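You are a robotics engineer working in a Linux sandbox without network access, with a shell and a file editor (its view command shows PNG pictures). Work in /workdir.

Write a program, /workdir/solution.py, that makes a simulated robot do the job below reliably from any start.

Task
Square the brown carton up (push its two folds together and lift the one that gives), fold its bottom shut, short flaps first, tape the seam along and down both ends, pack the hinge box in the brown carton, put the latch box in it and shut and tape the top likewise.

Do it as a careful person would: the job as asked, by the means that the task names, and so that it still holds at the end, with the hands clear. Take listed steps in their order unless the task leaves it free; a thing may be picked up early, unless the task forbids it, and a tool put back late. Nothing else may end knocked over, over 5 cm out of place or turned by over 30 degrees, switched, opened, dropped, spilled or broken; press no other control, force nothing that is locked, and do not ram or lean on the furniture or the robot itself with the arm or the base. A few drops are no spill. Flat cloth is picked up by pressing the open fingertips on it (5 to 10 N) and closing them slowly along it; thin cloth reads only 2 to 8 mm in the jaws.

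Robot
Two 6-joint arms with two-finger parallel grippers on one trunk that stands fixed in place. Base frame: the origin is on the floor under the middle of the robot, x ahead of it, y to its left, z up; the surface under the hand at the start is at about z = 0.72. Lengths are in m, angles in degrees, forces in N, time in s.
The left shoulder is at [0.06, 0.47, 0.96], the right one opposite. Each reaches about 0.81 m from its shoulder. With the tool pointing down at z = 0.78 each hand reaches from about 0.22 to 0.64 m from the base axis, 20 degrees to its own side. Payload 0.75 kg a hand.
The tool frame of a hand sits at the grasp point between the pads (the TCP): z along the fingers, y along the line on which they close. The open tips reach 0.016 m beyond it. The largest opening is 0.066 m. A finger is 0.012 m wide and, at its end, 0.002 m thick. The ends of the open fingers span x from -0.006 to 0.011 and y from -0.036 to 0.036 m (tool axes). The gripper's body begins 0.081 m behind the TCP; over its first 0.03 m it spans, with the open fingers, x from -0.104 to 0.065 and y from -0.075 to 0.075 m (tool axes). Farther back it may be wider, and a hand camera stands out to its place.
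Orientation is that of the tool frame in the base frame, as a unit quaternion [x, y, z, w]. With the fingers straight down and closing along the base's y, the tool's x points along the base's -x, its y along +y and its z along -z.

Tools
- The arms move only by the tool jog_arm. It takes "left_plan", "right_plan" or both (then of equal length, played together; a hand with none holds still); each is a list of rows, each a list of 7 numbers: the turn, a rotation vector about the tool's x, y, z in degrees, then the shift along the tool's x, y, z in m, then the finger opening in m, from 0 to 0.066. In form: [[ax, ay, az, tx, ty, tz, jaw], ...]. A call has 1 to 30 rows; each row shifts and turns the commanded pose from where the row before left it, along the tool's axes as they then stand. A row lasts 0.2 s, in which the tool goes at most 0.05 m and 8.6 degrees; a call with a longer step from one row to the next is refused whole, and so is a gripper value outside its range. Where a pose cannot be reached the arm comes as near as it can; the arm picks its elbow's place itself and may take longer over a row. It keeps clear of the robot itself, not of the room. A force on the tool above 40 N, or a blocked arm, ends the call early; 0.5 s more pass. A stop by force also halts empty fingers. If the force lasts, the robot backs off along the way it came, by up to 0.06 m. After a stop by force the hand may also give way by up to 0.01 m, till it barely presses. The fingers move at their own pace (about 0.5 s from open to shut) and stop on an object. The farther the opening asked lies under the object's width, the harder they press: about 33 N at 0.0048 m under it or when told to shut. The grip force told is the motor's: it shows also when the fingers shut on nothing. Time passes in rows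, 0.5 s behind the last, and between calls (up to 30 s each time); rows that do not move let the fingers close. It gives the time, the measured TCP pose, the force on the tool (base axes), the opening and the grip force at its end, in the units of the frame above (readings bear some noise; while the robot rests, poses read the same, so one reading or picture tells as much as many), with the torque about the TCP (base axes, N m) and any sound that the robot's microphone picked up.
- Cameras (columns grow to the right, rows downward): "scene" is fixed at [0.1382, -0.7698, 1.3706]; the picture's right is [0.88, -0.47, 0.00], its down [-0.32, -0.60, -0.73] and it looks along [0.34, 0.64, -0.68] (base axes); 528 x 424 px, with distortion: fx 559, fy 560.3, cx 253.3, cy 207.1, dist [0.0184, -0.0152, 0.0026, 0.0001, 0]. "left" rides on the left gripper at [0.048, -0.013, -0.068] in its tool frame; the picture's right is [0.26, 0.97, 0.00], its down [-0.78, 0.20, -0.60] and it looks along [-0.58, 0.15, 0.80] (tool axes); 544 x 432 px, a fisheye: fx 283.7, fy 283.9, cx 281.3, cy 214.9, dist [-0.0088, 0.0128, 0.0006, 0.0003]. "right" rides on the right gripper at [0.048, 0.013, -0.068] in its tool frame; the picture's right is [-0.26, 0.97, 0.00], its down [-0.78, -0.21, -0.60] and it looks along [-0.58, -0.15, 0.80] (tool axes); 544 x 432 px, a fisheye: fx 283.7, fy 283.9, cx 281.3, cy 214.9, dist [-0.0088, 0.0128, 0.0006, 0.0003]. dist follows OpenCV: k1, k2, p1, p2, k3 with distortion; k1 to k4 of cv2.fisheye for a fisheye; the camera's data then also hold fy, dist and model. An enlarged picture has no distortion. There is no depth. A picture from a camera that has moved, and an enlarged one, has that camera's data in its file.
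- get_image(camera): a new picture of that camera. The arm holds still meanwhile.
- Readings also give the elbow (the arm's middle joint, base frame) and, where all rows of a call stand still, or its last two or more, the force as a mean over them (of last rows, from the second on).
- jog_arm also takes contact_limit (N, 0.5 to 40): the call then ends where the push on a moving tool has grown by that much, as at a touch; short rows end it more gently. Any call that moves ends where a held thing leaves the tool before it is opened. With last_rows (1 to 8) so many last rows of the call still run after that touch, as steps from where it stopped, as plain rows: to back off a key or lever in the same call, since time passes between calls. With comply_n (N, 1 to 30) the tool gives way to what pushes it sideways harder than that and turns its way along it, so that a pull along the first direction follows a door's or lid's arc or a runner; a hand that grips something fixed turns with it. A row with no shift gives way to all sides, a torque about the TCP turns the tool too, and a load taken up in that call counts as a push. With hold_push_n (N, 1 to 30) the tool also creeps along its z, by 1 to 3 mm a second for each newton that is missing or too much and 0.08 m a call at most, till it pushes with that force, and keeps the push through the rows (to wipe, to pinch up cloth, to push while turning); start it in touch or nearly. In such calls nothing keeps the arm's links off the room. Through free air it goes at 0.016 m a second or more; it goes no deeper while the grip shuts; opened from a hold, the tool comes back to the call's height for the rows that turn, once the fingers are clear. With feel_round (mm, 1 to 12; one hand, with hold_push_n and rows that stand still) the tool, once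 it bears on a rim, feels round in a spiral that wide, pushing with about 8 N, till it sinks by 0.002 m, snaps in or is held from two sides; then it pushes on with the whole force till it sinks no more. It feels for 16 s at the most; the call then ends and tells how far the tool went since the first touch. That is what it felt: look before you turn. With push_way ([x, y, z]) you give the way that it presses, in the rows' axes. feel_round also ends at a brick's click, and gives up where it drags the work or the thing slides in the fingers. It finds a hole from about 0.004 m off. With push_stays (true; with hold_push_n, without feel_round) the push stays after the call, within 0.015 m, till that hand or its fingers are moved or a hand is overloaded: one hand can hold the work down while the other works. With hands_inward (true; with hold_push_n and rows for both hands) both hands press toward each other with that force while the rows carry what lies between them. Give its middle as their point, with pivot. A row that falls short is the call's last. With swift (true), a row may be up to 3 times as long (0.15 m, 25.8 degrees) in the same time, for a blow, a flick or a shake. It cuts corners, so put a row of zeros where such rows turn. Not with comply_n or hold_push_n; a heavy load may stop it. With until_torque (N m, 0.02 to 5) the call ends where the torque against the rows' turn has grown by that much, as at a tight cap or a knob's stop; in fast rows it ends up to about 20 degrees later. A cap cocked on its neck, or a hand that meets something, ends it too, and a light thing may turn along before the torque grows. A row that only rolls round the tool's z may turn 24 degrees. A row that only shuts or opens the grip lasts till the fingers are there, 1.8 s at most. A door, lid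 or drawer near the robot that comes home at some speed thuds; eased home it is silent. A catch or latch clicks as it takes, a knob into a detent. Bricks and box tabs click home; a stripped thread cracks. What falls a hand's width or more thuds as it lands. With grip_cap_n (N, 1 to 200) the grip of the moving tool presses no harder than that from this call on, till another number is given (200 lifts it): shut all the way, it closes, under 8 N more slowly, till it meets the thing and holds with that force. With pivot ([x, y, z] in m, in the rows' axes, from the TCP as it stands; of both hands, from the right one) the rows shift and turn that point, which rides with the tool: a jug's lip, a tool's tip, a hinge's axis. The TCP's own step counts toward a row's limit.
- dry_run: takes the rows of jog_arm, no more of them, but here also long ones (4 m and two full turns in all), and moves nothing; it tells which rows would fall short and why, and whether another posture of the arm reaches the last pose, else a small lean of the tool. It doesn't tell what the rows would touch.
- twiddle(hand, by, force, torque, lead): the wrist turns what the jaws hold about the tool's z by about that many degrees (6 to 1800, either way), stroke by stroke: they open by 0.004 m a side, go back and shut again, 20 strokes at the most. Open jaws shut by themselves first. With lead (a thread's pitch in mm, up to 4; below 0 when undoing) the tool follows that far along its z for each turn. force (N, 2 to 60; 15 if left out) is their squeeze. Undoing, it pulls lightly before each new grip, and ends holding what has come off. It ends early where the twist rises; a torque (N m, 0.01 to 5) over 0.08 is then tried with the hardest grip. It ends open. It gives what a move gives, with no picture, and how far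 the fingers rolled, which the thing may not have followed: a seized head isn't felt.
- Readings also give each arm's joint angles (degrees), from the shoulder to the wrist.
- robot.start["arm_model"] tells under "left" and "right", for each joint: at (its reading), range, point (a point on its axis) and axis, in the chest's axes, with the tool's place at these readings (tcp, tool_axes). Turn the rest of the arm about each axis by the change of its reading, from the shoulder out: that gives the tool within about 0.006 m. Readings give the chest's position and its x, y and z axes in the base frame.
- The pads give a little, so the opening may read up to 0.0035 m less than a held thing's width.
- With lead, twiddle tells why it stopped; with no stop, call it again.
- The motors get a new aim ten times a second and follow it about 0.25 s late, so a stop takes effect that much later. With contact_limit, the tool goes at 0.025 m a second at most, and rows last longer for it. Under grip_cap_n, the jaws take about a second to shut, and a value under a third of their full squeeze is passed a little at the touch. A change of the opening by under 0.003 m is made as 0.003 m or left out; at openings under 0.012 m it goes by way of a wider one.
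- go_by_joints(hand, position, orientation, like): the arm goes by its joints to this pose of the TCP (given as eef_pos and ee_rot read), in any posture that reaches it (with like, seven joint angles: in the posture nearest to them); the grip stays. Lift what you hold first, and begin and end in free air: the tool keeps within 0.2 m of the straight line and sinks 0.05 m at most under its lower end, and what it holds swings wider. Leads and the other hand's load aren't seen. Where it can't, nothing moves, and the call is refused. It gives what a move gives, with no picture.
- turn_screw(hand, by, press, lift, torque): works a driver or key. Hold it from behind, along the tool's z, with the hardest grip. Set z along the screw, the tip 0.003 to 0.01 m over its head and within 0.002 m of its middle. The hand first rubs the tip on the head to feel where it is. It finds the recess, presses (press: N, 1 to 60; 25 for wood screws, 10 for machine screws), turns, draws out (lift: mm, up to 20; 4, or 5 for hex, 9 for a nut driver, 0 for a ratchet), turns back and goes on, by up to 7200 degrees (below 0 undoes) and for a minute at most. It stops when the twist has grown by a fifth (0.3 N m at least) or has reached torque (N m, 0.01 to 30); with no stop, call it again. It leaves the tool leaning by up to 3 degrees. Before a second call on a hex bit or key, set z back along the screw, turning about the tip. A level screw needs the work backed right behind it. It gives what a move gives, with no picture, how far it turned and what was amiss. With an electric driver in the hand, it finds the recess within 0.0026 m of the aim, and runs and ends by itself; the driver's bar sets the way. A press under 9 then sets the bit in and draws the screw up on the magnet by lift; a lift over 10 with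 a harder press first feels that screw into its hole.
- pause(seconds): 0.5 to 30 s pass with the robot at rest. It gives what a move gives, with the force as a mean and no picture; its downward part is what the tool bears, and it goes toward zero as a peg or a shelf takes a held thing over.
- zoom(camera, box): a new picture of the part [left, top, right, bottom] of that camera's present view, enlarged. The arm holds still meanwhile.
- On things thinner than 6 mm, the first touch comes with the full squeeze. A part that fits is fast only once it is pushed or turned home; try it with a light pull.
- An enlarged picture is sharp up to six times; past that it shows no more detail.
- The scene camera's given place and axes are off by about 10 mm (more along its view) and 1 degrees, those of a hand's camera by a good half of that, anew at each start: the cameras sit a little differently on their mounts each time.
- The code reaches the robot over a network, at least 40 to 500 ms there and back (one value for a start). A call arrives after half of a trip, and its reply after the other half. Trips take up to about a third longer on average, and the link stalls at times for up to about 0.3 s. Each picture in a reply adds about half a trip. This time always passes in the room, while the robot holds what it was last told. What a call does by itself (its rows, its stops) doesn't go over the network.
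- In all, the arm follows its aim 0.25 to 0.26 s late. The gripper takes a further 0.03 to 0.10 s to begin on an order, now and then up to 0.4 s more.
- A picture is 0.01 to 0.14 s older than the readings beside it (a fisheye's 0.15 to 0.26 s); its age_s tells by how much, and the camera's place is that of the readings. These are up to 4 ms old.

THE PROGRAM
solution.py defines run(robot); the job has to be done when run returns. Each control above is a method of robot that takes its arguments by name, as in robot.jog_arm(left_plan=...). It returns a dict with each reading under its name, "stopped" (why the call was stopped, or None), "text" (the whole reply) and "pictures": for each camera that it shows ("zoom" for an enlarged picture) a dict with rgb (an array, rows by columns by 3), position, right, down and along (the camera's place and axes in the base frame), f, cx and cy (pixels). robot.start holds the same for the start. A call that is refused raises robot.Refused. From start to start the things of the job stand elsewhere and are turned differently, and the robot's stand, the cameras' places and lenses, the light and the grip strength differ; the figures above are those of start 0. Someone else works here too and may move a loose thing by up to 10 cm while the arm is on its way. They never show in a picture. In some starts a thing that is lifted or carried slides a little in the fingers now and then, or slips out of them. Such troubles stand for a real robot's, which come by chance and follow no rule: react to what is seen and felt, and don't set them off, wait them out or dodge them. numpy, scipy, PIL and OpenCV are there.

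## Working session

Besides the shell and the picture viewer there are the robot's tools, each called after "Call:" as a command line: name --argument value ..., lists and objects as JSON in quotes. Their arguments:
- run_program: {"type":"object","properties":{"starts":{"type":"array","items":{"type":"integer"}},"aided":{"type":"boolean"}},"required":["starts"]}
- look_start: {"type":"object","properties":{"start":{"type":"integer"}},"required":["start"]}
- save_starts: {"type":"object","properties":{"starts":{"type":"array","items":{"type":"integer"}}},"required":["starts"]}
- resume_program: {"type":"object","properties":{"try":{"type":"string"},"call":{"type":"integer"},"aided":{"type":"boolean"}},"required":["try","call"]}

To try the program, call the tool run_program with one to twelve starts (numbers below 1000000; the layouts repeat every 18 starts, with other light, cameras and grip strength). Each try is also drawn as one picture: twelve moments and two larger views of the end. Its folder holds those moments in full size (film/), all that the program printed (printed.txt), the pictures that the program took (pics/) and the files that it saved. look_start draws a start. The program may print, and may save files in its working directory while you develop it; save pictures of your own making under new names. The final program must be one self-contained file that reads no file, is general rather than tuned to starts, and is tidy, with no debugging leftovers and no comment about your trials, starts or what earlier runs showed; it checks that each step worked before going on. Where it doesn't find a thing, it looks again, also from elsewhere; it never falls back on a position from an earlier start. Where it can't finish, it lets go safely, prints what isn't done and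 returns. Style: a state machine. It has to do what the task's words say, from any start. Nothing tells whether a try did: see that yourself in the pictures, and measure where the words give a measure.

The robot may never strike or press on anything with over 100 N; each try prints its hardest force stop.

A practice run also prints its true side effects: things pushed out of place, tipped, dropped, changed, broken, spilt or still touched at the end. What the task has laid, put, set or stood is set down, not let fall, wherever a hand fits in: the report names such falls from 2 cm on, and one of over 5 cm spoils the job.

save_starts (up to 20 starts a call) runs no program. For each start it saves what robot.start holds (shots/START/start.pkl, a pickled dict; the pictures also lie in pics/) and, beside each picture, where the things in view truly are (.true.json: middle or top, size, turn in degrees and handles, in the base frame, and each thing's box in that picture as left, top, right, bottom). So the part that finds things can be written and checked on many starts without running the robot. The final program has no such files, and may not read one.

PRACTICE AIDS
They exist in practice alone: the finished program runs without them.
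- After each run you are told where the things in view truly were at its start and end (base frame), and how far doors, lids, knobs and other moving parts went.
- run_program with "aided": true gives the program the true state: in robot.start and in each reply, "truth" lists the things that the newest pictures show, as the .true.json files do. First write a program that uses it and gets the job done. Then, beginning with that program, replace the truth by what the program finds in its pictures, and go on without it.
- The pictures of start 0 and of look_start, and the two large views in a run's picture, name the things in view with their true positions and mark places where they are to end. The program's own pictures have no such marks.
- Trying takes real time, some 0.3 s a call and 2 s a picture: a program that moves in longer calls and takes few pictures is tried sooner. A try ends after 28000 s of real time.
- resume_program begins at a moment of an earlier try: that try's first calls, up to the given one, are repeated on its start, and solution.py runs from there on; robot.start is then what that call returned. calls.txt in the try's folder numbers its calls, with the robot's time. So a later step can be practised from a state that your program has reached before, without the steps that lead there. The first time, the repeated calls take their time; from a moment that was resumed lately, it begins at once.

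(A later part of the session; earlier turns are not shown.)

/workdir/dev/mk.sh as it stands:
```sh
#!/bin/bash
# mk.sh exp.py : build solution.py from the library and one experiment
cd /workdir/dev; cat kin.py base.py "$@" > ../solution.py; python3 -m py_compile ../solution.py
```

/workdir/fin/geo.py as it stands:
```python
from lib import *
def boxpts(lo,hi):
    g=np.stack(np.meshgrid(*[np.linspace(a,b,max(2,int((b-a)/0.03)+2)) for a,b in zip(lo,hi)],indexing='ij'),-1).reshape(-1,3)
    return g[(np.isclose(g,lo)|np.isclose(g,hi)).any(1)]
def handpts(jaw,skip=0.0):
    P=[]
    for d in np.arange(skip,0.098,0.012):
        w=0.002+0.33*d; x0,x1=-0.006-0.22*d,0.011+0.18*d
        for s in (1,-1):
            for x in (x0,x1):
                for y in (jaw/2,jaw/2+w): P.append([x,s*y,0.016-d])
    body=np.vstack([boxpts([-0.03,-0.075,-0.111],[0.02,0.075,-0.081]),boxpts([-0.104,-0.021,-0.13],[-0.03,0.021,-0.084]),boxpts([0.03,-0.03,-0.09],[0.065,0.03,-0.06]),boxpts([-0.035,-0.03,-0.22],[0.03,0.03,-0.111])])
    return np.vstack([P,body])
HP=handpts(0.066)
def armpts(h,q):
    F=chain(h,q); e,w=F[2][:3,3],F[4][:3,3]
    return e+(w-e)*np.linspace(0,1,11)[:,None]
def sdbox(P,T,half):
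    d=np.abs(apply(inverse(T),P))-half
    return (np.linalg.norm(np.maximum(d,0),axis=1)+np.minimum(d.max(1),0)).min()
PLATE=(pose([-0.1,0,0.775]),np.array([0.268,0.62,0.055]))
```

```bash
cd /workdir/fin; ls; wc -l m*.py dev*.py x*.py sim.py; cat mk.sh; cat m0*.py m1*.py m2*.py
```

```text
H.py
L.sh
V.py
cfg.py
dev0.py
dev1.py
geo.py
lib.py
m1_geom.py
m2_arms.py
m3_view.py
m4_shape.py
m5_fit.py
m6_views.py
m7_hands.py
m8_skills.py
m9_job.py
mk.sh
old
sim.py
t1.py
t10.py
t11.py
t12.py
t13.py
t2.py
t3.py
t4.py
t5.py
t6.py
t7.py
t8.py
t9.py
views.py
x1.py
x2.py
x3.py
x4.py
x5.py
  180 m1_geom.py
  175 m2_arms.py
   62 m3_view.py
  168 m4_shape.py
  345 m5_fit.py
   45 m6_views.py
  101 m7_hands.py
  296 m8_skills.py
  298 m9_job.py
   18 dev0.py
  129 dev1.py
   18 x1.py
   16 x2.py
   16 x3.py
   38 x4.py
   17 x5.py
   53 sim.py
 1975 total
#!/bin/bash
cd /workdir/fin; cat m[0-9]_*.py "$@" > ../solution.py; python3 -m py_compile ../solution.py
"""Sets up a flat carton, shuts and tapes its bottom, packs two boxes in it, and shuts and tapes its top.

Lengths are in metres, angles in degrees and forces in newtons. A pose is a 4 x 4 matrix in the base frame.
"""
import itertools
import math
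from collections import Counter
from dataclasses import dataclass, field, replace
from enum import Enum

import cv2
import numpy as np
from scipy.ndimage import map_coordinates
from scipy.spatial.transform import Rotation


class StepFailed(Exception):
    """A step did not do what it should; it may be tried again."""


# ---------------------------------------------------------------- geometry

TABLE = 0.72
UP = np.array([0.0, 0.0, 1.0])


def unit(v):
    v = np.asarray(v, float)
    return v / np.maximum(np.linalg.norm(v, axis=-1, keepdims=True), 1e-12)


def sin(angle):
    return math.sin(math.radians(angle))


def cos(angle):
    return math.cos(math.radians(angle))


def wrap(angle, period=360.0):
    return (angle + period / 2) % period - period / 2


def rx(angle):
    c, s = cos(angle), sin(angle)
    return np.array([[1, 0, 0], [0, c, -s], [0, s, c]])


def ry(angle):
    c, s = cos(angle), sin(angle)
    return np.array([[c, 0, s], [0, 1, 0], [-s, 0, c]])


def rz(angle):
    c, s = cos(angle), sin(angle)
    return np.array([[c, -s, 0], [s, c, 0], [0, 0, 1]])


def turned(vector):
    return Rotation.from_rotvec(vector, degrees=True).as_matrix()


def turn_of(axes):
    return Rotation.from_matrix(axes).as_rotvec(degrees=True)


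def pose(point=(0, 0, 0), axes=np.eye(3)):
    result = np.eye(4)
    result[:3, :3], result[:3, 3] = axes, point
    return result


def on_table(place):
    """The frame of a place (x, y, heading) on the table."""
    return pose([place[0], place[1], TABLE], rz(place[2]))


def inverse(frame):
    return pose(-frame[:3, :3].T @ frame[:3, 3], frame[:3, :3].T)


def apply(frame, points):
    return np.asarray(points, float) @ frame[:3, :3].T + frame[:3, 3]


def shifted(frame, by):
    return pose(frame[:3, 3] + by, frame[:3, :3])


def raised(frame, by):
    return shifted(frame, UP * by)


def backed(frame, by):
    """A hand's pose drawn back along its fingers."""
    return frame @ pose([0, 0, -by])


def blend(a, b, share):
    return pose(a[:3, 3] + (b[:3, 3] - a[:3, 3]) * share,
                a[:3, :3] @ turned(turn_of(a[:3, :3].T @ b[:3, :3]) * share))


def apart(a, b):
    """The distance and the angle between two poses."""
    cosine = (np.trace(a[:3, :3].T @ b[:3, :3]) - 1) / 2
    return np.array([np.linalg.norm(b[:3, 3] - a[:3, 3]), math.degrees(math.acos(min(1, max(-1, cosine))))])


def near(place, other, distance, angle):
    return math.dist(place[:2], other[:2]) < distance and abs(wrap(place[2] - other[2])) < angle


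def pointing(z, y):
    """Hand axes with the fingers along z, closing as nearly along y as can be."""
    z = unit(z)
    x = unit(np.cross(y, z))
    return np.column_stack([x, np.cross(z, x), z])


# ---------------------------------------------------------------- kinematics

SIDE = {'left': 1, 'right': -1}
LIMITS = np.array([[-175, 175], [-104, 70], [2, 178], [-175, 175], [-105, 126], [-175, 175]], float)
UPPER_ARM, FOREARM, HAND, CRANK = 0.30594, 0.3, 0.1997, 11.31
FLANGE = ry(90)
DOWN = pointing([0, 0, -1], [0, 1, 0])
TIP = (0.0025, 0, 0.016)
OPEN, SHUT = 0.066, 0.0


def at(point, axes, spot=TIP):
    """The pose with these axes that brings a spot of the hand, by default the fingertips, to the point."""
    return pose(np.asarray(point, float) - axes @ spot, axes)


def shoulder(hand):
    return np.array([0.06, 0.47 * SIDE[hand], 0.96])


def chain(hand, q):
    """The frames after each of the six joints, and that of the tool."""
    s = SIDE[hand]
    frames = [pose(shoulder(hand), rz(-s * q[0]))]
    for point, axes in (([0, 0, 0], ry(q[1])), ([0.06, 0, 0.3], ry(q[2] - 90)), ([0.2, 0, 0], rx(-s * q[3])),
                        ([0.1, 0, 0], ry(q[4])), ([0.1047, 0, 0], rx(-s * q[5])), ([HAND - 0.1047, 0, 0], FLANGE)):
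        frames.append(frames[-1] @ pose(point, axes))
    return frames


def forward(hand, q):
    return chain(hand, q)[-1]


def stretch(hand, target):
    """From the shoulder to the wrist."""
    return target[:3, 3] - HAND * target[:3, 2] - shoulder(hand)


def joints(hand, target, like=None):
    """Joint angles for a tool pose, elbow up, with the wrist bent forward or as near as can be to other angles."""
    s, wrist = SIDE[hand], stretch(hand, target)
    d = np.linalg.norm(wrist)
    if d > UPPER_ARM + FOREARM - 1e-4:
        raise StepFailed(f'a pose lies out of reach of the {hand} hand')
    heading = math.degrees(math.atan2(wrist[1], wrist[0]))
    at_shoulder = math.degrees(math.acos((UPPER_ARM ** 2 + d * d - FOREARM ** 2) / (2 * UPPER_ARM * d)))
    at_elbow = math.degrees(math.acos((UPPER_ARM ** 2 + FOREARM ** 2 - d * d) / (2 * UPPER_ARM * FOREARM)))
    lift = math.degrees(math.atan2(math.hypot(*wrist[:2]), wrist[2])) - at_shoulder - CRANK
    elbow = 180 - at_elbow + CRANK
    m = (rz(heading) @ ry(lift + elbow - 90)).T @ target[:3, :3] @ FLANGE.T
    twist, bend, roll = np.degrees([math.atan2(m[1, 0], -m[2, 0]), math.acos(min(1, max(-1, m[0, 0]))),
                                    math.atan2(m[0, 1], m[0, 2])])
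    q = np.array([-s * heading, lift, elbow, -s * twist, bend, -s * roll])
    if like is None:
        return q
    postures = [like + wrap(v - like) for v in (q, q * [1, 1, 1, 1, -1, 1] + [0, 0, 0, 180, 0, 180])]
    return min(postures, key=lambda v: np.abs(v - like).sum())


# ---------------------------------------------------------------- the arms

FRICTION = np.array([0.155, 0.45, 0.29, 0.125, 0.25, 0.19])  # degrees by which each joint trails its command
FRICTION_UNDER_LOAD = np.array([0, 0.075, 0.027, 0.125, 0, 0])  # more of that for each N m of weight
SAG = np.array([0, 0.08, -0.03, 0.2, 0.16, 0])  # degrees for each N m of the arm's own weight
SOFTNESS = np.array([0.23, 0.42, 0.18, 0.7, 0.3, 3.0])  # degrees for each N m from outside
NO_FORCE = np.zeros(3)
ROWS = 30  # the most that one call takes


class Arm:
    """What is known of one arm. Its joint angles and poses are true ones: readings with the known errors undone."""

    def __init__(self, hand, reply):
        self.hand = hand
        self.offset, self.stand = np.zeros(6), pose()
        self.update(reply)
        self.mount = inverse(self.pose) @ told_pose(reply['pictures'][hand])
        self.jaw = min(self.gap, OPEN)
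        self.contact = TIP
        self.load = None
        self.take_stock()

    def update(self, reply):
        read = pose(reply[f'{self.hand}_eef_pos'], Rotation.from_quat(reply[f'{self.hand}_ee_rot']).as_matrix())
        self.reading = joints(self.hand, read, np.delete(reply[f'{self.hand}_joint angles'], 2))
        self.gap = max(float(reply[f'{self.hand}_finger_gap']), 0.0)

    def take_stock(self):
        """Starts afresh from where the arm stands, as the robot does after a stop."""
        self.goal, self.command = self.q, forward(self.hand, self.reading)
        self.drag, self.push = np.zeros(6), NO_FORCE

    def set_errors(self, offset, stand, mount):
        self.goal = self.goal + offset - self.offset
        self.offset, self.stand, self.mount = offset, stand, mount

    @property
    def q(self):
        return self.reading + self.offset

    @property
    def pose(self):
        return self.stand @ forward(self.hand, self.q)

    @property
    def aim(self):
        return self.stand @ forward(self.hand, self.goal)

    def joints(self, target):
        return target if target.ndim == 1 else joints(self.hand, inverse(self.stand) @ target)

    def command_for(self, q, push):
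        """The command that brings the soft, rubbing joints to q, with the hand pushing as asked."""
        frames, s = chain(self.hand, q), SIDE[self.hand]
        points = np.array([frame[:3, 3] for frame in frames[:6]])
        axes = np.array([frame[:3, k] * sign for frame, k, sign in zip(frames, (2, 1, 1, 0, 1, 0), (-s, 1, 1, -s, 1, -s))])

        def torque(force, point):
            return (np.cross(point - points, force) * axes).sum(1)

        own = (torque(-10 * UP, apply(frames[-1], [0, 0, -0.1])) * [0, 1, 1, 1, 1, 0]
               + torque(-UP, points[4]) * [0, 8, 5, 0, 0, 0] + torque(-UP, points[2]) * [0, 7, 0, 0, 0, 0])
        outer = torque(push, apply(frames[-1], self.contact))
        if self.load:
            outer += torque(self.load.weight * UP, apply(frames[-1] @ inverse(self.load.grip), self.load.thing.middle))
        lead = self.drag * (FRICTION + np.abs(own) * FRICTION_UNDER_LOAD) - own * SAG + outer * SOFTNESS
        return forward(self.hand, q - self.offset + lead)

    def row(self, q, push):
        """The row of a plan that leads on to q."""
        self.drag = np.clip(self.drag + (q - self.goal) / 0.25, -1, 1)
        target = self.command_for(q, push)
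        target = blend(self.command, target, 1 / max(1, *(apart(self.command, target) / [0.049, 8.5])))
        change = inverse(self.command) @ target
        self.goal, self.command, self.push = q, target, push
        return [*map(float, turn_of(change[:3, :3])), *map(float, change[:3, 3]), float(self.jaw)]

    def between(self, start, end, share, like):
        """Joint angles on the way to a pose (in a straight line) or to other joint angles (by the joints)."""
        if end.ndim == 1:
            return start + (end - start) * share
        return joints(self.hand, blend(forward(self.hand, start), inverse(self.stand) @ end, share), like)


class Arms:
    """Moves the two arms along paths, and takes pictures with their cameras."""

    def __init__(self, robot):
        self.robot = robot
        self.arm = {hand: Arm(hand, robot.start) for hand in SIDE}

    def __getitem__(self, hand):
        return self.arm[hand]

    def call(self, control, **arguments):
        try:
            reply = getattr(self.robot, control)(**arguments)
        except self.robot.Refused as refusal:
            raise StepFailed(f'the robot refused: {refusal}') from refusal
        if 'left_eef_pos' in reply:
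            for arm in self.arm.values():
                arm.update(reply)
        return reply

    def plan(self, paths, step, turn):
        """Joint angles, row by row, that take the hands through their paths in step with each other."""
        rows = {hand: [self[hand].goal] for hand in paths}
        for i in range(max(map(len, paths.values()))):
            legs = {hand: (rows[hand][-1], path[min(i, len(path) - 1)]) for hand, path in paths.items()}
            count = 1
            for hand, leg in legs.items():
                way = [forward(hand, self[hand].between(*leg, share, leg[0])) for share in np.linspace(0, 1, 7)]
                count = max(count, *(math.ceil(max(6 * apart(a, b) / [step, turn]) - 1e-6) for a, b in zip(way, way[1:])))
            for hand, leg in legs.items():
                for j in range(1, count + 1):
                    rows[hand].append(self[hand].between(*leg, j / count, rows[hand][-1]))
        for hand, angles in rows.items():
            readings = np.array(angles) - self[hand].offset
            if (readings < LIMITS[:, 0]).any() or (readings > LIMITS[:, 1]).any():
                raise StepFailed(f'a path leads beyond a joint limit of the {hand} arm')
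        return {hand: angles[1:] for hand, angles in rows.items()}

    def move(self, paths=None, jaw=None, push=None, step=0.03, turn=7.0, hold=0, free=False):
        """Moves the hands through their paths: lists of poses or of joint angles.

        The push of a hand grows evenly to the given force. free says that the path ends in free air, so that the
        place where the arm comes to rest tells what the command has to make up for.
        """
        paths, jaw, push = dict(paths or {}), jaw or {}, push or {}
        for hand in (*jaw, *push):
            paths.setdefault(hand, [self[hand].goal])
        rows = self.plan(paths, step, turn)
        moving = len(next(iter(rows.values())))
        pushes = {hand: (self[hand].push, np.asarray(push.get(hand, self[hand].push), float)) for hand in rows}
        for hand, opening in jaw.items():
            self[hand].jaw = opening
        for first in range(0, moving + hold, ROWS):
            plans = {}
            for hand, angles in rows.items():
                before, after = pushes[hand]
                indices = [min(i, moving - 1) for i in range(first, min(first + ROWS, moving + hold))]
                plans[f'{hand}_plan'] = [self[hand].row(angles[i], before + (after - before) * (i + 1) / moving)
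                                         for i in indices]
            reply = self.call('jog_arm', **plans)
            if reply['stopped']:
                for hand in rows:
                    self[hand].take_stock()
                raise StepFailed(f'the arm was stopped: {reply["stopped"]}')
        if free:
            for arm in map(self.arm.get, rows):
                arm.command = blend(arm.command, arm.command_for(arm.q, arm.push), 0.6)

    def swing(self, paths, **how):
        """Moves the hands through free air by their joints."""
        self.move({hand: [self[hand].joints(end) for end in path] for hand, path in paths.items()},
                  **{'step': 0.04, 'turn': 8.0, 'free': True, **how})

    def settle(self, *hands):
        """Makes up for what the hands, in free air, lack of their aim."""
        goals = {hand: [self[hand].goal] for hand in hands}
        for arm in map(self.arm.get, hands):
            arm.goal = arm.q + 0.15 * (arm.goal - arm.q)
            arm.command = arm.command_for(arm.goal, arm.push)
        self.move(goals, hold=1)

    def pause(self, seconds):
        self.call('pause', seconds=seconds)

    def picture(self, hand):
        picture = self.call('get_image', camera=hand)['pictures'][hand]
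        arm = self[hand]
        return View(hand, picture, arm.reading, arm.pose, arm.mount, arm.gap)

cat: 'm0*.py': No such file or directory
```

```bash
cd /workdir/fin; cat m3*.py m4*.py m6*.py
```

```text
# ---------------------------------------------------------------- pictures

def told_pose(picture):
    u, _, v = np.linalg.svd(np.column_stack([picture['right'], picture['down'], picture['along']]))
    return pose(picture['position'], u @ v)


def pierced(origin, rays, solids):
    """How far along each ray it enters the nearest solid (infinity if none). A solid is six planes: n.p <= d."""
    rate = np.einsum('rk,spk->rsp', rays, solids[..., :3]) + 1e-12
    crossing = (solids[..., 3] - solids[..., :3] @ origin) / rate
    enter = np.where(rate < 0, crossing, 0).max(-1)
    leave = np.where(rate > 0, crossing, np.inf).min(-1)
    return np.where(enter < leave, enter, np.inf).min(-1)


def fingers(gap, margin=0.004):
    """The two fingers as solids in the tool frame."""
    return np.array([[[0, 0, 1, 0.016 + margin], [0, 0, -1, 0.09], [1, 0, 0.2, 0.014 + margin],
                      [-1, 0, 0.24, 0.01 + margin], [0, -s, 0, -gap / 2 + margin], [0, s, 0.5, gap / 2 + 0.011 + margin]]
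                     for s in (1, -1)])


class View:
    """A picture of a hand's fisheye camera, with the joint readings at which it was taken."""

    def __init__(self, hand, picture, reading, tool, mount, gap):
        self.hand, self.reading, self.tool, self.mount, self.gap = hand, reading, tool, mount, gap
        self.rgb = np.asarray(picture['rgb'])
        self.focal = np.array([picture['f'], picture['fy']])
        self.centre = np.array([picture['cx'], picture['cy']])
        self.bend = np.array(picture['dist'], float)
        self.layers = {}

    @property
    def pose(self):
        return self.tool @ self.mount

    def widening(self, angle):
        k, square = self.bend, angle * angle
        return 1 + square * (k[0] + square * (k[1] + square * (k[2] + square * k[3])))

    def pixels(self, points, camera=None):
        local = apply(inverse(self.pose if camera is None else camera), points)
        across = np.maximum(np.hypot(local[..., 0], local[..., 1]), 1e-9)
        angle = np.arctan2(across, local[..., 2])
        return local[..., :2] * (angle * self.widening(angle) / across)[..., None] * self.focal + self.centre

    def on_level(self, pixel, z):
        """Where the ray of a pixel meets a level plane."""
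        plane = (np.asarray(pixel, float) - self.centre) / self.focal
        angle = np.linalg.norm(plane) / self.widening(np.linalg.norm(plane))
        ray = self.pose[:3, :3] @ [*unit(plane) * math.sin(angle), math.cos(angle)]
        return self.pose[:3, 3] + ray * (z - self.pose[2, 3]) / min(ray[2], -1e-3)

    def shows(self, points):
        """Which points lie in the picture and are not behind the fingers."""
        pixels = self.pixels(points)
        inside = ((pixels > 4) & (pixels < np.array(self.rgb.shape[1::-1]) - 5)).all(-1)
        inside &= np.linalg.norm(pixels - self.centre, axis=-1) < 1.02 * self.focal[0]
        rays = apply(inverse(self.tool), points) - self.mount[:3, 3]
        return inside & (pierced(self.mount[:3, 3], rays, fingers(self.gap)) > 1)
# ---------------------------------------------------------------- shapes of the things
# A shape is a list of blocks, each a pose and three half sizes.

CARD = 0.0035
LONG, SHORT = 0.11, 0.075  # half the inner length and width of the carton
LONG_HINGE, SHORT_HINGE = 0.0455, 0.042  # from the middle of a wall to the hinges of its flaps
FLAP = 0.076
END = LONG + CARD  # the outer face of an end wall
FLAT, SQUARE = 2.0, 90.0  # the angle between two walls
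UPRIGHT, FOLDED = (0, 0, 0, 0), (90, 90, 90, 90)


def carton(frame, shear, upper=UPRIGHT, lower=UPRIGHT):
    """x runs along the seam, z through the tube. The flaps, at +x, -x, +y and -y, turn inward from 0."""
    across = np.array([-cos(shear), sin(shear), 0])
    length = np.array([1.0, 0, 0])
    walls = ((length * LONG, across, SHORT, SHORT_HINGE), (-length * LONG, -across, SHORT, SHORT_HINGE),
             (across * SHORT, -length, LONG, LONG_HINGE), (-across * SHORT, length, LONG, LONG_HINGE))
    blocks = []
    for (middle, along, half, hinge), *angles in zip(walls, upper, lower):
        inward = np.cross(UP, along)
        wall = frame @ pose(middle - inward * CARD / 2, np.column_stack([along, inward, UP]))
        blocks.append((wall, (half, CARD / 2, hinge)))
        for end, angle in zip((1, -1), angles):
            flap = wall @ pose([0, 0, end * hinge], rx(-end * angle)) @ pose([0, 0, end * FLAP / 2])
            blocks.append((flap, (half - 0.003, CARD / 2, FLAP / 2)))
    return blocks


def lying(values, far_flaps=UPRIGHT):
    """The carton on a long wall: x, y, heading, shear."""
    return carton(on_table(values) @ pose([0, 0, CARD + SHORT * sin(values[3])], rx(90)), values[3], lower=far_flaps)


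def flat(values):
    return lying([*values[:3], FLAT])


ON_SIDE, ON_FLAPS, ON_BOTTOM = SHORT + CARD, LONG_HINGE + FLAP, LONG_HINGE + CARD / 2  # heights of the carton's middle


@dataclass(frozen=True)
class Carton:
    """The carton as it was seen, or as it is expected after a step. The angles are those of its upper flaps."""
    place: tuple
    height: float
    shear: float = SQUARE
    shorts: tuple = (0, 0)
    longs: tuple = (0, 0)
    shut: bool = False

    @property
    def mouth(self):
        return raised(on_table(self.place), self.height + SHORT_HINGE)

    @property
    def values(self):
        return np.array([*self.place, self.shear, *self.shorts, *self.longs], float)

    def shape(self, values):
        if self.height == ON_SIDE:
            return lying(values[:4], FOLDED if self.shut else UPRIGHT)
        lower = UPRIGHT if self.height == ON_FLAPS else FOLDED
        return carton(raised(on_table(values), self.height), values[3], FOLDED if self.shut else values[4:], lower)


@dataclass(frozen=True)
class Thing:
    """A loose thing, and how it lies on the table. Things of the same name are equal."""
    name: str
    colour: str = field(compare=False)
    size: tuple = field(default=None, compare=False)
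    place: tuple = field(default=None, compare=False)
    tipped: bool = field(default=False, compare=False)

    def frame(self, place=None):
        return raised(on_table(self.place if place is None else place), self.height / 2)

    def shape(self, place=None):
        return self.parts(self.frame(place))


class Box(Thing):
    """x runs along it. Tipped, it lies on a narrow side."""
    hand, opening, weight, middle = 'left', OPEN, 0, (0, 0, 0)

    @property
    def width(self):
        return self.size[2 if self.tipped else 1]

    @property
    def height(self):
        return self.size[1 if self.tipped else 2]

    def parts(self, frame):
        return [(frame, np.array([self.size[0], self.width, self.height]) / 2)]


class Gun(Thing):
    """x runs from the handle to the roller. Tipped, it lies on its roll with the side plate up."""
    hand, opening, weight, middle = 'right', 0.06, 4.5, (0.02, 0, 0)
    width, height = 0.022, 0.058

    def parts(self, frame):
        """What shows red: the hub of the roll, or the part of it beside the plate, and the handle."""
        if self.tipped:
            return [(frame @ pose([0.0355, -0.033, 0.02]), (0.02, 0.009, 1e-4)),
                    (frame @ pose([-0.0885, 0.017, 0.003]), (0.063, 0.0105, 0.014))]
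        hub = [(frame @ pose([0.0355, 0.009, 0.0255], rz(angle)), (0.036, 0.0072, 1e-4)) for angle in np.arange(8) * 22.5]
        return hub + [(frame @ pose([-0.0885, -0.017, 0.001]), (0.063, 0.0105, 0.014))]


HINGE_BOX, LATCH_BOX = BOXES = Box('hinge box', 'blue', (0.09, 0.048, 0.028)), Box('latch box', 'yellow', (0.115, 0.045, 0.034))
GUN = Gun('tape gun', 'red')


def solids_of(blocks):
    result = np.empty((len(blocks), 6, 4))
    for planes, (frame, half) in zip(result, blocks):
        planes[:, :3] = np.vstack([frame[:3, :3].T, -frame[:3, :3].T])
        planes[:, 3] = planes[:, :3] @ frame[:3, 3] + np.tile(half, 2)
    return result


@dataclass
class Outline:
    """Points on the edges of a shape, each fixed to one of its blocks."""
    block: np.ndarray
    local: np.ndarray
    outward: np.ndarray

    def __getitem__(self, chosen):
        return Outline(self.block[chosen], self.local[chosen], self.outward[chosen])

    def points(self, blocks):
        frames = np.array([frame for frame, _ in blocks])[self.block]
        return np.einsum('nij,nj->ni', frames[:, :3, :3], self.local) + frames[:, :3, 3]


def rims(blocks, eye, spacing=0.007):
    """The outlines of the blocks, each taken by itself."""
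    owner, local, outward = [], [], []
    for index, (frame, half) in enumerate(blocks):
        seen_from = apply(inverse(frame), eye)
        for k in range(3):
            count, i, j = int(2 * half[k] / spacing), (k + 1) % 3, (k + 2) % 3
            for a, b in ((1, 1), (1, -1), (-1, 1), (-1, -1)):
                if count and (a * seen_from[i] > half[i]) != (b * seen_from[j] > half[j]):
                    points = np.zeros((count, 3))
                    points[:, i], points[:, j] = a * half[i], b * half[j]
                    points[:, k] = ((np.arange(count) + 0.5) / count * 2 - 1) * half[k]
                    normal = np.zeros(3)
                    normal[i], normal[j] = points[0, j] - seen_from[j], seen_from[i] - points[0, i]
                    normal = frame[:3, :3] @ unit(normal) * np.sign(normal @ points[0])
                    owner += [index] * count
                    local.append(points)
                    outward += [normal] * count
    return Outline(np.array(owner), np.vstack(local), np.array(outward))


def outline(blocks, eye, spacing=0.007):
    """The edges of a shape that stand against the background."""
    edges, solids = rims(blocks, eye, spacing), solids_of(blocks)
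    for margin in (0.007, 0.0003):
        edges = edges[np.isinf(pierced(eye, edges.points(blocks) + edges.outward * margin - eye, solids))]
    return edges


# ---------------------------------------------------------------- where the hands go to look

REST = np.array([13.0, -8, 111, 0, 77, 13])
# Joint angles that differ widely and all show the middle of the table, so that each joint's offset shows by itself.
WIDE_TOUR = {'left': [(25, 45, 50, 40, 105, -30), (30, -25, 150, 95, 45, -25), (15, 35, 85, 75, 90, 90),
                      (75, 10, 95, -15, 30, 145), (75, 15, 120, -100, 35, -5)],
             'right': [(80, 40, 70, -40, 110, -15), (80, 35, 55, -20, 105, 95), (15, 20, 80, 20, 70, 150),
                       (15, -30, 145, 65, 40, 50), (0, 25, 85, 35, 100, -15)]}
CLOSE_TOUR = {'left': [(45, 40, 60, 0, 85, -40), (0, 15, 110, 65, 95, -65), (40, 40, 45, -5, 100, -140),
                       (70, 10, 125, -85, 30, -10), (80, 40, 65, -30, 60, 70), (45, -20, 140, 100, 20, 85),
                       (-5, 25, 100, 70, 85, 50)],
              'right': [(10, -15, 145, 70, 65, -90), (-5, -40, 135, 40, 60, -95), (35, 40, 50, -5, 105, -125),
                        (70, 0, 140, -105, 40, -90), (75, 10, 115, -35, 50, 55), (60, 45, 45, 10, 90, 120),
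                        (20, 40, 80, 65, 95, 70)]}
HAND_CORNERS = np.array([(x, y, z) for xs, ys, z in (((-0.006, 0.011), (-0.036, 0.036), 0.016),
                                                     ((-0.03, 0.02), (-0.075, 0.075), -0.081),
                                                     ((-0.104, 0.065), (-0.03, 0.03), -0.075),
                                                     ((-0.104, 0.035), (-0.03, 0.03), -0.13),
                                                     ((-0.04, 0.04), (-0.04, 0.04), -0.22)) for x in xs for y in ys])
STAND_FRONT, STAND_TOP = 0.168, 0.83  # the plate that carries the arms


def easy_joints(hand, target, longest=0.57):
    """Joint angles for a pose that is well within the arm's range and clear of its stand, or None."""
    if np.linalg.norm(stretch(hand, target)) > longest:
        return None
    q, corners = joints(hand, target), apply(target, HAND_CORNERS)
    in_range = (np.minimum(q - LIMITS[:, 0], LIMITS[:, 1] - q) > [12, 5, 12, 12, 12, 12]).all() and q[4] > 18
    clear = ((corners[:, 0] > STAND_FRONT + 0.012) | (corners[:, 2] > STAND_TOP + 0.025)).all()
    return q if in_range and clear else None


def viewpoint(hand, mount, target, way, distance):
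    """Joint angles at which the camera sees the target about that way, in the part of the picture above the fingers."""
    outward = unit((np.asarray(target) - shoulder(hand)) * [1, 1, 0])
    for slant in (0, 0.2, -0.2, 0.4, -0.4, 0.7):
        sight = unit(unit(way) + slant * outward)
        tools = [pose(target - sight * distance, pointing(sight, [0.6, 0.8, 0.01]) @ rz(roll) @ rx(-19)) @ inverse(mount)
                 for roll in range(0, 360, 10)]
        choices = [q for q in (easy_joints(hand, tool) for tool in tools) if q is not None]
        if choices:
            return min(choices, key=lambda q: np.linalg.norm(q - REST))
    raise StepFailed(f'the {hand} camera cannot be brought to a viewpoint')
```

```bash
cd /workdir/fin; cat m5*.py
```

```text
# ---------------------------------------------------------------- fitting shapes to pictures

def ramp(value, low, high):
    return np.clip((value - low) / (high - low), 0, 1)


def layer(view, colour):
    """How much each pixel has of a colour, from 0 to 1. Grey things, the table above all, set the white balance."""
    if not view.layers:
        rgb = cv2.GaussianBlur(view.rgb.astype(np.float32), (0, 0), 0.7)
        grey = rgb[(rgb.min(2) > 35) & (rgb.max(2) < 220) & (rgb.min(2) > 0.72 * rgb.max(2))]
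        r, g, b = np.moveaxis(rgb * (np.median(grey[:, 1:2] / grey, 0) if len(grey) else 1), 2, 0)

        def over(one, other):
            return (one - other) / (one + other + 30)

        def filled(tint):
            return cv2.morphologyEx(tint, cv2.MORPH_CLOSE, cv2.getStructuringElement(cv2.MORPH_ELLIPSE, (7, 7)))

        card, blue, white = ramp(over(r, b), 0.06, 0.16), ramp(over(b, r), 0.1, 0.22), ramp(rgb.max(2), 175, 215)
        by_blue = cv2.dilate(blue, np.ones((31, 31)))
        view.layers = {'bright': (rgb[..., 0] + rgb[..., 1]) / 300,
                       'reddish': np.log(r + 25),
                       'bluish': np.log(b + 25),
                       'card': card,
                       'lit card': np.maximum(card, white),
                       'yellow': filled(np.maximum(card, white * (1 - by_blue))),
                       'blue': filled(np.maximum(blue, white * by_blue)),
                       'red': filled(ramp(over(r, g), 0.08, 0.2) * ramp(over(g, b), 0.13, 0.07)),
                       'pure yellow': ramp(over(g, b) - over(r, g), 0.13, 0.2),
                       'pure blue': blue}
    return view.layers[colour]


def lookup(image, pixels, order=1):
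    return map_coordinates(image, [pixels[..., 1], pixels[..., 0]], order=order, prefilter=False)


@dataclass
class Match:
    """Where the points of an outline were found in a picture, and how many were looked for."""
    edges: Outline
    pixels: np.ndarray
    normals: np.ndarray
    sought: int

    def misses(self, view, blocks):
        return ((view.pixels(self.edges.points(blocks)) - self.pixels) * self.normals).sum(1)


def match(view, blocks, colour, radius):
    """Looks across the outline, so many pixels to each side, for the place where the colour ends."""
    edges = outline(blocks, view.pose[:3, 3])
    edges = edges[view.shows(edges.points(blocks))]
    points = edges.points(blocks)
    pixels = view.pixels(points)
    normals = unit(view.pixels(points + edges.outward * 1e-3) - pixels)
    steps = np.arange(-radius - 2, radius + 2.1, 0.5)
    profile = lookup(layer(view, colour), pixels[:, None] + normals[:, None] * steps[:, None])
    drop, steps = profile[:, :-6] - profile[:, 6:], steps[3:-3]
    best = 1 + np.argmax((drop * (1 - 0.3 * np.abs(steps) / radius))[:, 1:-1], 1)
    before, peak, after = (drop[np.arange(len(best)), best + i] for i in (-1, 0, 1))
    along = steps[best] + 0.25 * np.clip((before - after) / np.minimum(before - 2 * peak + after, -1e-6), -1, 1)
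    found = peak > 0.3
    return Match(edges[found], (pixels + normals * along[:, None])[found], normals[found], len(found))


def solve(misses, values, expected, spread, tolerance):
    """One robust least-squares step; the values are drawn toward the expected ones as their spread allows."""
    now, step = misses(values), np.zeros(len(values))
    slope = np.column_stack([(misses(values + 1e-3 * nudge) - now) / 1e-3 for nudge in np.diag(spread)])
    for scale in tolerance * np.array([4, 2, 1, 1, 1]):
        weighted = slope.T / (1 + ((now + slope @ step) / scale) ** 2)
        step = -np.linalg.solve(weighted @ slope + np.eye(len(values)), weighted @ now + (values - expected) / spread)
    return values + step * spread


def agreement(view, blocks, colour, radius=2):
    """How many points of the outline lie on an edge in the picture, and how many are in view."""
    found = match(view, blocks, colour, radius)
    return np.array([(np.abs(found.misses(view, blocks)) < radius).sum(), found.sought])


def refine(shape, values, spread, views, colour, radii):
    values = expected = np.array(values, float)
    for radius in radii:
        matches = [match(view, shape(values), colour, radius) for view in views]

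        def misses(trial):
            blocks = shape(trial)
            return np.concatenate([found.misses(view, blocks) for view, found in zip(views, matches)])

        values = solve(misses, values, expected, np.array(spread), max(0.7, radius / 4))
    return values


def contrast(view, blocks, colour, margin, shifts=np.zeros((1, 3))):
    """For each shift of a shape: by how much more the colour shows just inside its outline than just outside."""
    edges = outline(blocks, view.pose[:3, 3])
    edges = edges[::max(1, len(edges.block) // 60)]
    points = edges.points(blocks) + shifts[:, None]
    inner, outer = (lookup(layer(view, colour), view.pixels(points + edges.outward * side), 0) for side in (-margin, margin))
    return (inner - outer).mean(1)


def search(shape, values, views, colour, reach, turn, margin):
    """The best place on a grid within that reach and turn of the given one, and its score."""
    radius = max(np.linalg.norm(frame[:2, 3] - values[:2]) + max(half) for frame, half in shape(values))
    steps = np.linspace(-reach, reach, 2 * math.ceil(reach / margin / 1.3) + 1)
    shifts = np.array([(x, y, 0) for x in steps for y in steps])
    best = (-1, values)
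    for by in np.linspace(-turn, turn, 2 * math.ceil(math.radians(turn) * radius / margin / 1.3) + 1):
        trial = np.array(values, float)
        trial[2] += by
        scores = np.mean([contrast(view, shape(trial), colour, margin, shifts) for view in views], 0)
        trial[:2] += shifts[scores.argmax(), :2]
        if scores.max() > best[0]:
            best = (scores.max(), trial)
    return best


def patches(view, colour, z, count=3):
    """Where the largest patches of a colour would lie at that height, if that is on the table."""
    _, _, sizes, middles = cv2.connectedComponentsWithStats((layer(view, colour) > 0.5).astype(np.uint8))
    points = [view.on_level(middles[1 + i], z) for i in np.argsort(-sizes[1:, 4]) if sizes[1 + i, 4] > 40]
    return [point[:2] for point in points if 0.1 < point[0] < 0.72 and abs(point[1]) < 0.85][:count]


def settled(thing, view, place, radius):
    """The thing fitted near a place; the share of its outline that is in view, and the share of that on an edge."""
    _, place = search(thing.shape, place, [view], thing.colour, 0.01, 10, 0.004)
    thing = replace(thing, place=tuple(refine(thing.shape, place, [0.02, 0.02, 10], [view], thing.colour, (8, 5, 3))))
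    on_edge, in_view = agreement(view, thing.shape(), thing.colour, radius)
    return thing, in_view / len(outline(thing.shape(), view.pose[:3, 3]).block), on_edge / max(in_view, 1)


def locate(thing, view):
    """The thing as it lies anywhere on the table; None unless the view shows most of it."""
    if thing == GUN:
        seeds, reach, turn = [(*point, 0) for point in patches(view, 'red', TABLE + 0.04, 2)], 0.1, 180
    else:
        seeds, reach, turn = [(x, y, 0) for x in np.arange(0.22, 0.7, 0.14) for y in np.arange(-0.3, 0.5, 0.14)], 0.07, 90
    best, found = 0.65, None
    for stance, doubt in ((replace(thing, tipped=False), 0), (replace(thing, tipped=True), 0.12)):
        rough = [search(stance.shape, seed, [view], thing.colour, reach, turn, 0.009) for seed in seeds]
        for score, place in sorted(rough, key=lambda one: -one[0])[:3]:
            if score > 0.2 and best < 0.85:
                fitted, in_view, on_edge = settled(stance, view, place, 3)
                if in_view > 0.85 and on_edge - doubt > best:
                    best, found = on_edge - doubt, fitted
        if best >= 0.85:
            break
    return found


def locate_again(thing, view, reach):
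    """The thing seen from close by; it must still lie within that reach of its place."""
    _, place = search(thing.shape, thing.place, [view], thing.colour, reach, 12, 0.009)
    fitted, in_view, on_edge = settled(thing, view, place, 5)
    if in_view < 0.4 or on_edge < 0.6 or not near(fitted.place, thing.place, reach + 0.003, 15):
        raise StepFailed(f'the {thing.name} is not where it was')
    return fitted


def locate_held(thing, view, grip):
    """The hand's pose in the frame of the thing that it holds, which may have slid or turned between the pads."""
    def shape(values):
        return thing.parts(view.tool @ pose([values[0], 0, values[1]], ry(values[2])) @ inverse(grip))

    slides = np.array([(x, 0, z) for x in np.linspace(-0.018, 0.018, 13) for z in np.linspace(-0.009, 0.018, 10)])
    turns = np.arange(-21, 22, 3)
    scores = np.array([contrast(view, shape([0, 0, turn]), thing.colour, 0.003, slides @ view.tool[:3, :3].T) for turn in turns])
    scores -= 0.002 * np.abs(turns)[:, None] + 3 * np.linalg.norm(slides, axis=1)
    turn, slide = np.unravel_index(scores.argmax(), scores.shape)
    values = refine(shape, [*slides[slide, ::2], turns[turn]], [0.01, 0.01, 5], [view], thing.colour, (16, 10, 6))
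    on_edge, in_view = agreement(view, shape(values), thing.colour, 7)
    if on_edge <= 0.5 * in_view:
        raise StepFailed(f'the {thing.name} does not sit in the jaws as it should')
    return grip @ inverse(pose([values[0], 0, values[1]], ry(values[2])))


def shows_inside(view, mouth, box):
    """Whether a box's colour shows over some square centimetres within the mouth of the carton."""
    points = apply(mouth, [(x, y, -0.02) for x in np.arange(-0.104, 0.105, 0.002) for y in np.arange(-0.07, 0.071, 0.002)])
    return lookup(layer(view, f'pure {box.colour}'), view.pixels(points[view.shows(points)])).sum() * 0.002 ** 2 > 2e-4


def locate_flat(view, expected):
    score, place = rough_flat(view)
    if score < 0.35:
        raise StepFailed('the flat carton is not in view')
    place[2] = expected[2] + wrap(place[2] - expected[2], 180)
    return refine(flat_faces, place, [0.02, 0.02, 10], [view], 'bright', (8, 5, 3))


def sharpness(view, edges, blocks):
    """For each edge point in view, from 0 to 1: how much the picture changes across it, with card on its inner side."""
    edges = edges[view.shows(edges.points(blocks))]
    points = edges.points(blocks)
    pixels = view.pixels(points)
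    normals = unit(view.pixels(points + edges.outward * 1e-3) - pixels)
    across = pixels[:, None] + normals[:, None] * np.arange(-3, 2.1)[:, None]
    change = np.max([np.ptp(lookup(layer(view, tone), across), axis=1) for tone in ('reddish', 'bluish')], 0)
    return ramp(change, 0.06, 0.25) * ramp(lookup(layer(view, 'lit card'), pixels - 5 * normals), 0, 0.5)


def flap_evidence(view, blocks, index):
    """How well the three free edges of one of the carton's upper flaps show. Seen edge on, a flap tells nothing."""
    flap, eye = blocks[index:index + 1], view.pose[:3, 3]
    facing = abs(unit(apply(inverse(flap[0][0]), eye))[1])
    edges = rims(flap, eye)
    edges = edges[edges.local[:, 2] > 0.008 - FLAP / 2]
    edges = edges[pierced(eye, edges.points(flap) + edges.outward * 5e-4 - eye, solids_of(blocks)) > 0.99]
    return (sharpness(view, edges, flap) - 0.55).sum() * ramp(facing, 0.08, 0.2)


def fit_carton(views, guess, reach, turn):
    """Fits the carton in one stance. Returns how sharply its outline shows, from 0 to 1, and the carton."""
    values, spread = guess.values, [0.02, 0.02, 10, 10]
    for reach, turn, margin in ((reach, turn, 0.016), (0.012, 5, 0.006)):
        _, values = search(guess.shape, values, views, 'card', reach, turn, margin)
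    values = refine(guess.shape, values, spread + [10] * 4, views, 'card', (12, 8, 5, 3))
    if guess.height != ON_SIDE and not guess.shut:
        for flap in (2, 3, 0, 1):
            def evidence(angle):
                blocks = guess.shape([*values[:4 + flap], angle, *values[5 + flap:]])
                return sum(flap_evidence(view, blocks, 3 * flap + 1) for view in views) - 0.05 * abs(angle - guess.values[4 + flap])

            values[4 + flap] = max(range(-60, 91, 3), key=evidence)
        values = refine(guess.shape, values, spread + [1] * 4, views, 'card', (6, 3))
    blocks = guess.shape(values)
    quality = np.concatenate([sharpness(view, outline(blocks, view.pose[:3, 3]), blocks) for view in views]).mean()
    return quality, replace(guess, place=tuple(values[:3]), shear=values[3], shorts=tuple(values[4:6]), longs=tuple(values[6:]))


def locate_carton(views, guesses):
    """The carton as it stands, if it fits one of the guesses, at its place or up to a hand's width away."""
    for reach, turn in ((0.03, 10), (0.13, 60)):
        best = (0.8, None)
        for guess in guesses:
            best = max(best, fit_carton(views, guess, reach, turn), key=lambda one: one[0])
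            if best[0] > 0.92:
                break
        if best[0] > 0.86 or reach > 0.1:
            return best[1]


def tape_tints(views, mouth):
    """By how much the seam, and the left and right ends below it, are yellower than the card beside them."""
    def band(view, x, z):
        points = apply(mouth, [(x, y, z) for y in (-0.007, 0.007, -0.045, 0.045)])
        pixels, shown = view.pixels(points), view.shows(points)
        tints = lookup(layer(view, 'reddish'), pixels) - lookup(layer(view, 'bluish'), pixels)
        return tints[:2].min() - tints[2:][shown[2:]].min() if shown[:2].all() and shown[2:].any() else -1

    seam = min(max(band(view, x, 0.005) for view in views) for x in np.linspace(-0.095, 0.095, 9))
    return seam, *(min(band(view, side * END, z) for z in (-0.012, -0.028)) for view, side in zip(views, SIDE.values()))


# ---------------------------------------------------------------- finding the arms' offsets

def flat_faces(values):
    """The faces of the flat carton that look up; its cut edges are too dark to count."""
    return [(frame @ pose([0, np.sign(frame[2, 1]) * half[1], 0]), (half[0], 1e-5, half[2])) for frame, half in flat(values)]


def slot_darkness(views, place):
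    """The slots between the flaps lie off the middle, and so tell the flat carton's two ends apart."""
    along = np.array([(LONG - SHORT, side * y, 0.0115) for side in (1, -1) for y in np.arange(0.055, 0.115, 0.01)])
    points = apply(on_table(place), along[:, None] + np.arange(-0.008, 0.0081, 0.002)[:, None] * [1, 0, 0])
    dips = [np.ptp(lookup(layer(view, 'bright'), view.pixels(points[view.shows(points[:, 4])])), axis=1) for view in views]
    return np.concatenate(dips).sum()


def rough_flat(view):
    """A score and a place for the flat carton from a single view."""
    for seed in patches(view, 'card', TABLE + 0.01, 1):
        _, place = search(flat_faces, (*seed, 90), [view], 'card', 0.14, 90, 0.02)
        return search(flat_faces, place, [view], 'card', 0.02, 6, 0.008)
    return 0, None


class Calibration:
    """Each arm's joint offsets and the small errors of its stand and its camera, found from views of the flat carton."""

    # For each hand: six offsets, the camera's shift and turn, the stand's shift and tilt. Last: how far light bleeds.
    SPREAD = [2, 2, 2, 3, 3, 3, 0.004, 0.004, 0.004, 0.5, 0.5, 0.5, 0.002, 0.002, 0.003, 0.4, 0.4] * 2 + [0.5]

    def __init__(self, mounts):
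        self.mounts = dict(mounts)
        self.values = np.zeros(len(self.SPREAD))
        self.rounds = []

    def errors(self, hand, values):
        """The joint offsets, the stand's true pose and the camera's true mount."""
        own = values[:34].reshape(2, 17)[list(SIDE).index(hand)]
        stand = pose(shoulder(hand) + own[12:15], turned([*own[15:], 0])) @ pose(-shoulder(hand))
        return own[:6], stand, self.mounts[hand] @ pose(own[6:9], turned(own[9:12]))

    def correct(self, views, values):
        errors = {hand: self.errors(hand, values) for hand in SIDE}
        for view in views:
            offset, stand, view.mount = errors[view.hand]
            view.tool = stand @ forward(view.hand, view.reading + offset)

    def improve(self, rounds, values, tolerance):
        def misses(trial):
            result = []
            for (views, matches), place in zip(rounds, trial[35:].reshape(-1, 3)):
                self.correct(views, trial)
                blocks = flat_faces(place)
                result += [found.misses(view, blocks) + trial[34] for view, found in zip(views, matches)]
            return np.concatenate(result)

        expected = np.concatenate([np.zeros(35), values[35:]])
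        values = solve(misses, values, expected, np.array(self.SPREAD + [0.1, 0.1, 30] * len(rounds)), tolerance)
        self.correct(rounds[-1][0], values)
        return values

    def add(self, views):
        """Takes in views of the flat carton lying in one place, and returns that place."""
        rough = [rough_flat(view) for view in views]
        places = [place for score, place in rough if score > 0.35]
        if len(places) < len(views) / 2:
            raise StepFailed('the flat carton is not in view')
        place = min(places, key=lambda one: sum(math.dist(one[:2], other[:2]) + abs(wrap(one[2] - other[2], 180)) / 300
                                                for other in places))
        guesses = [[*own[:2], place[2] + wrap(own[2] - place[2], 180)] if score > 0.35 else place for score, own in rough]
        matches = [match(view, flat_faces(guess), 'bright', 10) for view, guess in zip(views, guesses)]
        values = np.concatenate([self.values, place])
        for tolerance in (10, 4):
            values = self.improve([*self.rounds, (views, matches)], values, tolerance)
        for radius in (14, 8, 4, 3, 2):
            if radius == 3 and slot_darkness(views, values[-3:] + [0, 0, 180]) > slot_darkness(views, values[-3:]):
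                values[-1] += 180
            matches = [match(view, flat_faces(values[-3:]), 'bright', radius) for view in views]
            values = self.improve([*self.rounds, (views, matches)], values, max(0.6, radius / 4))
        counts = np.array([agreement(view, flat_faces(values[-3:]), 'bright') for view in views])
        if (counts[:, 0] < 0.5 * counts[:, 1]).any():
            raise StepFailed('the views of the flat carton do not agree')
        self.values = values
        self.rounds.append((views, matches))
        return np.array([*values[-3:-1], wrap(values[-1])])
```

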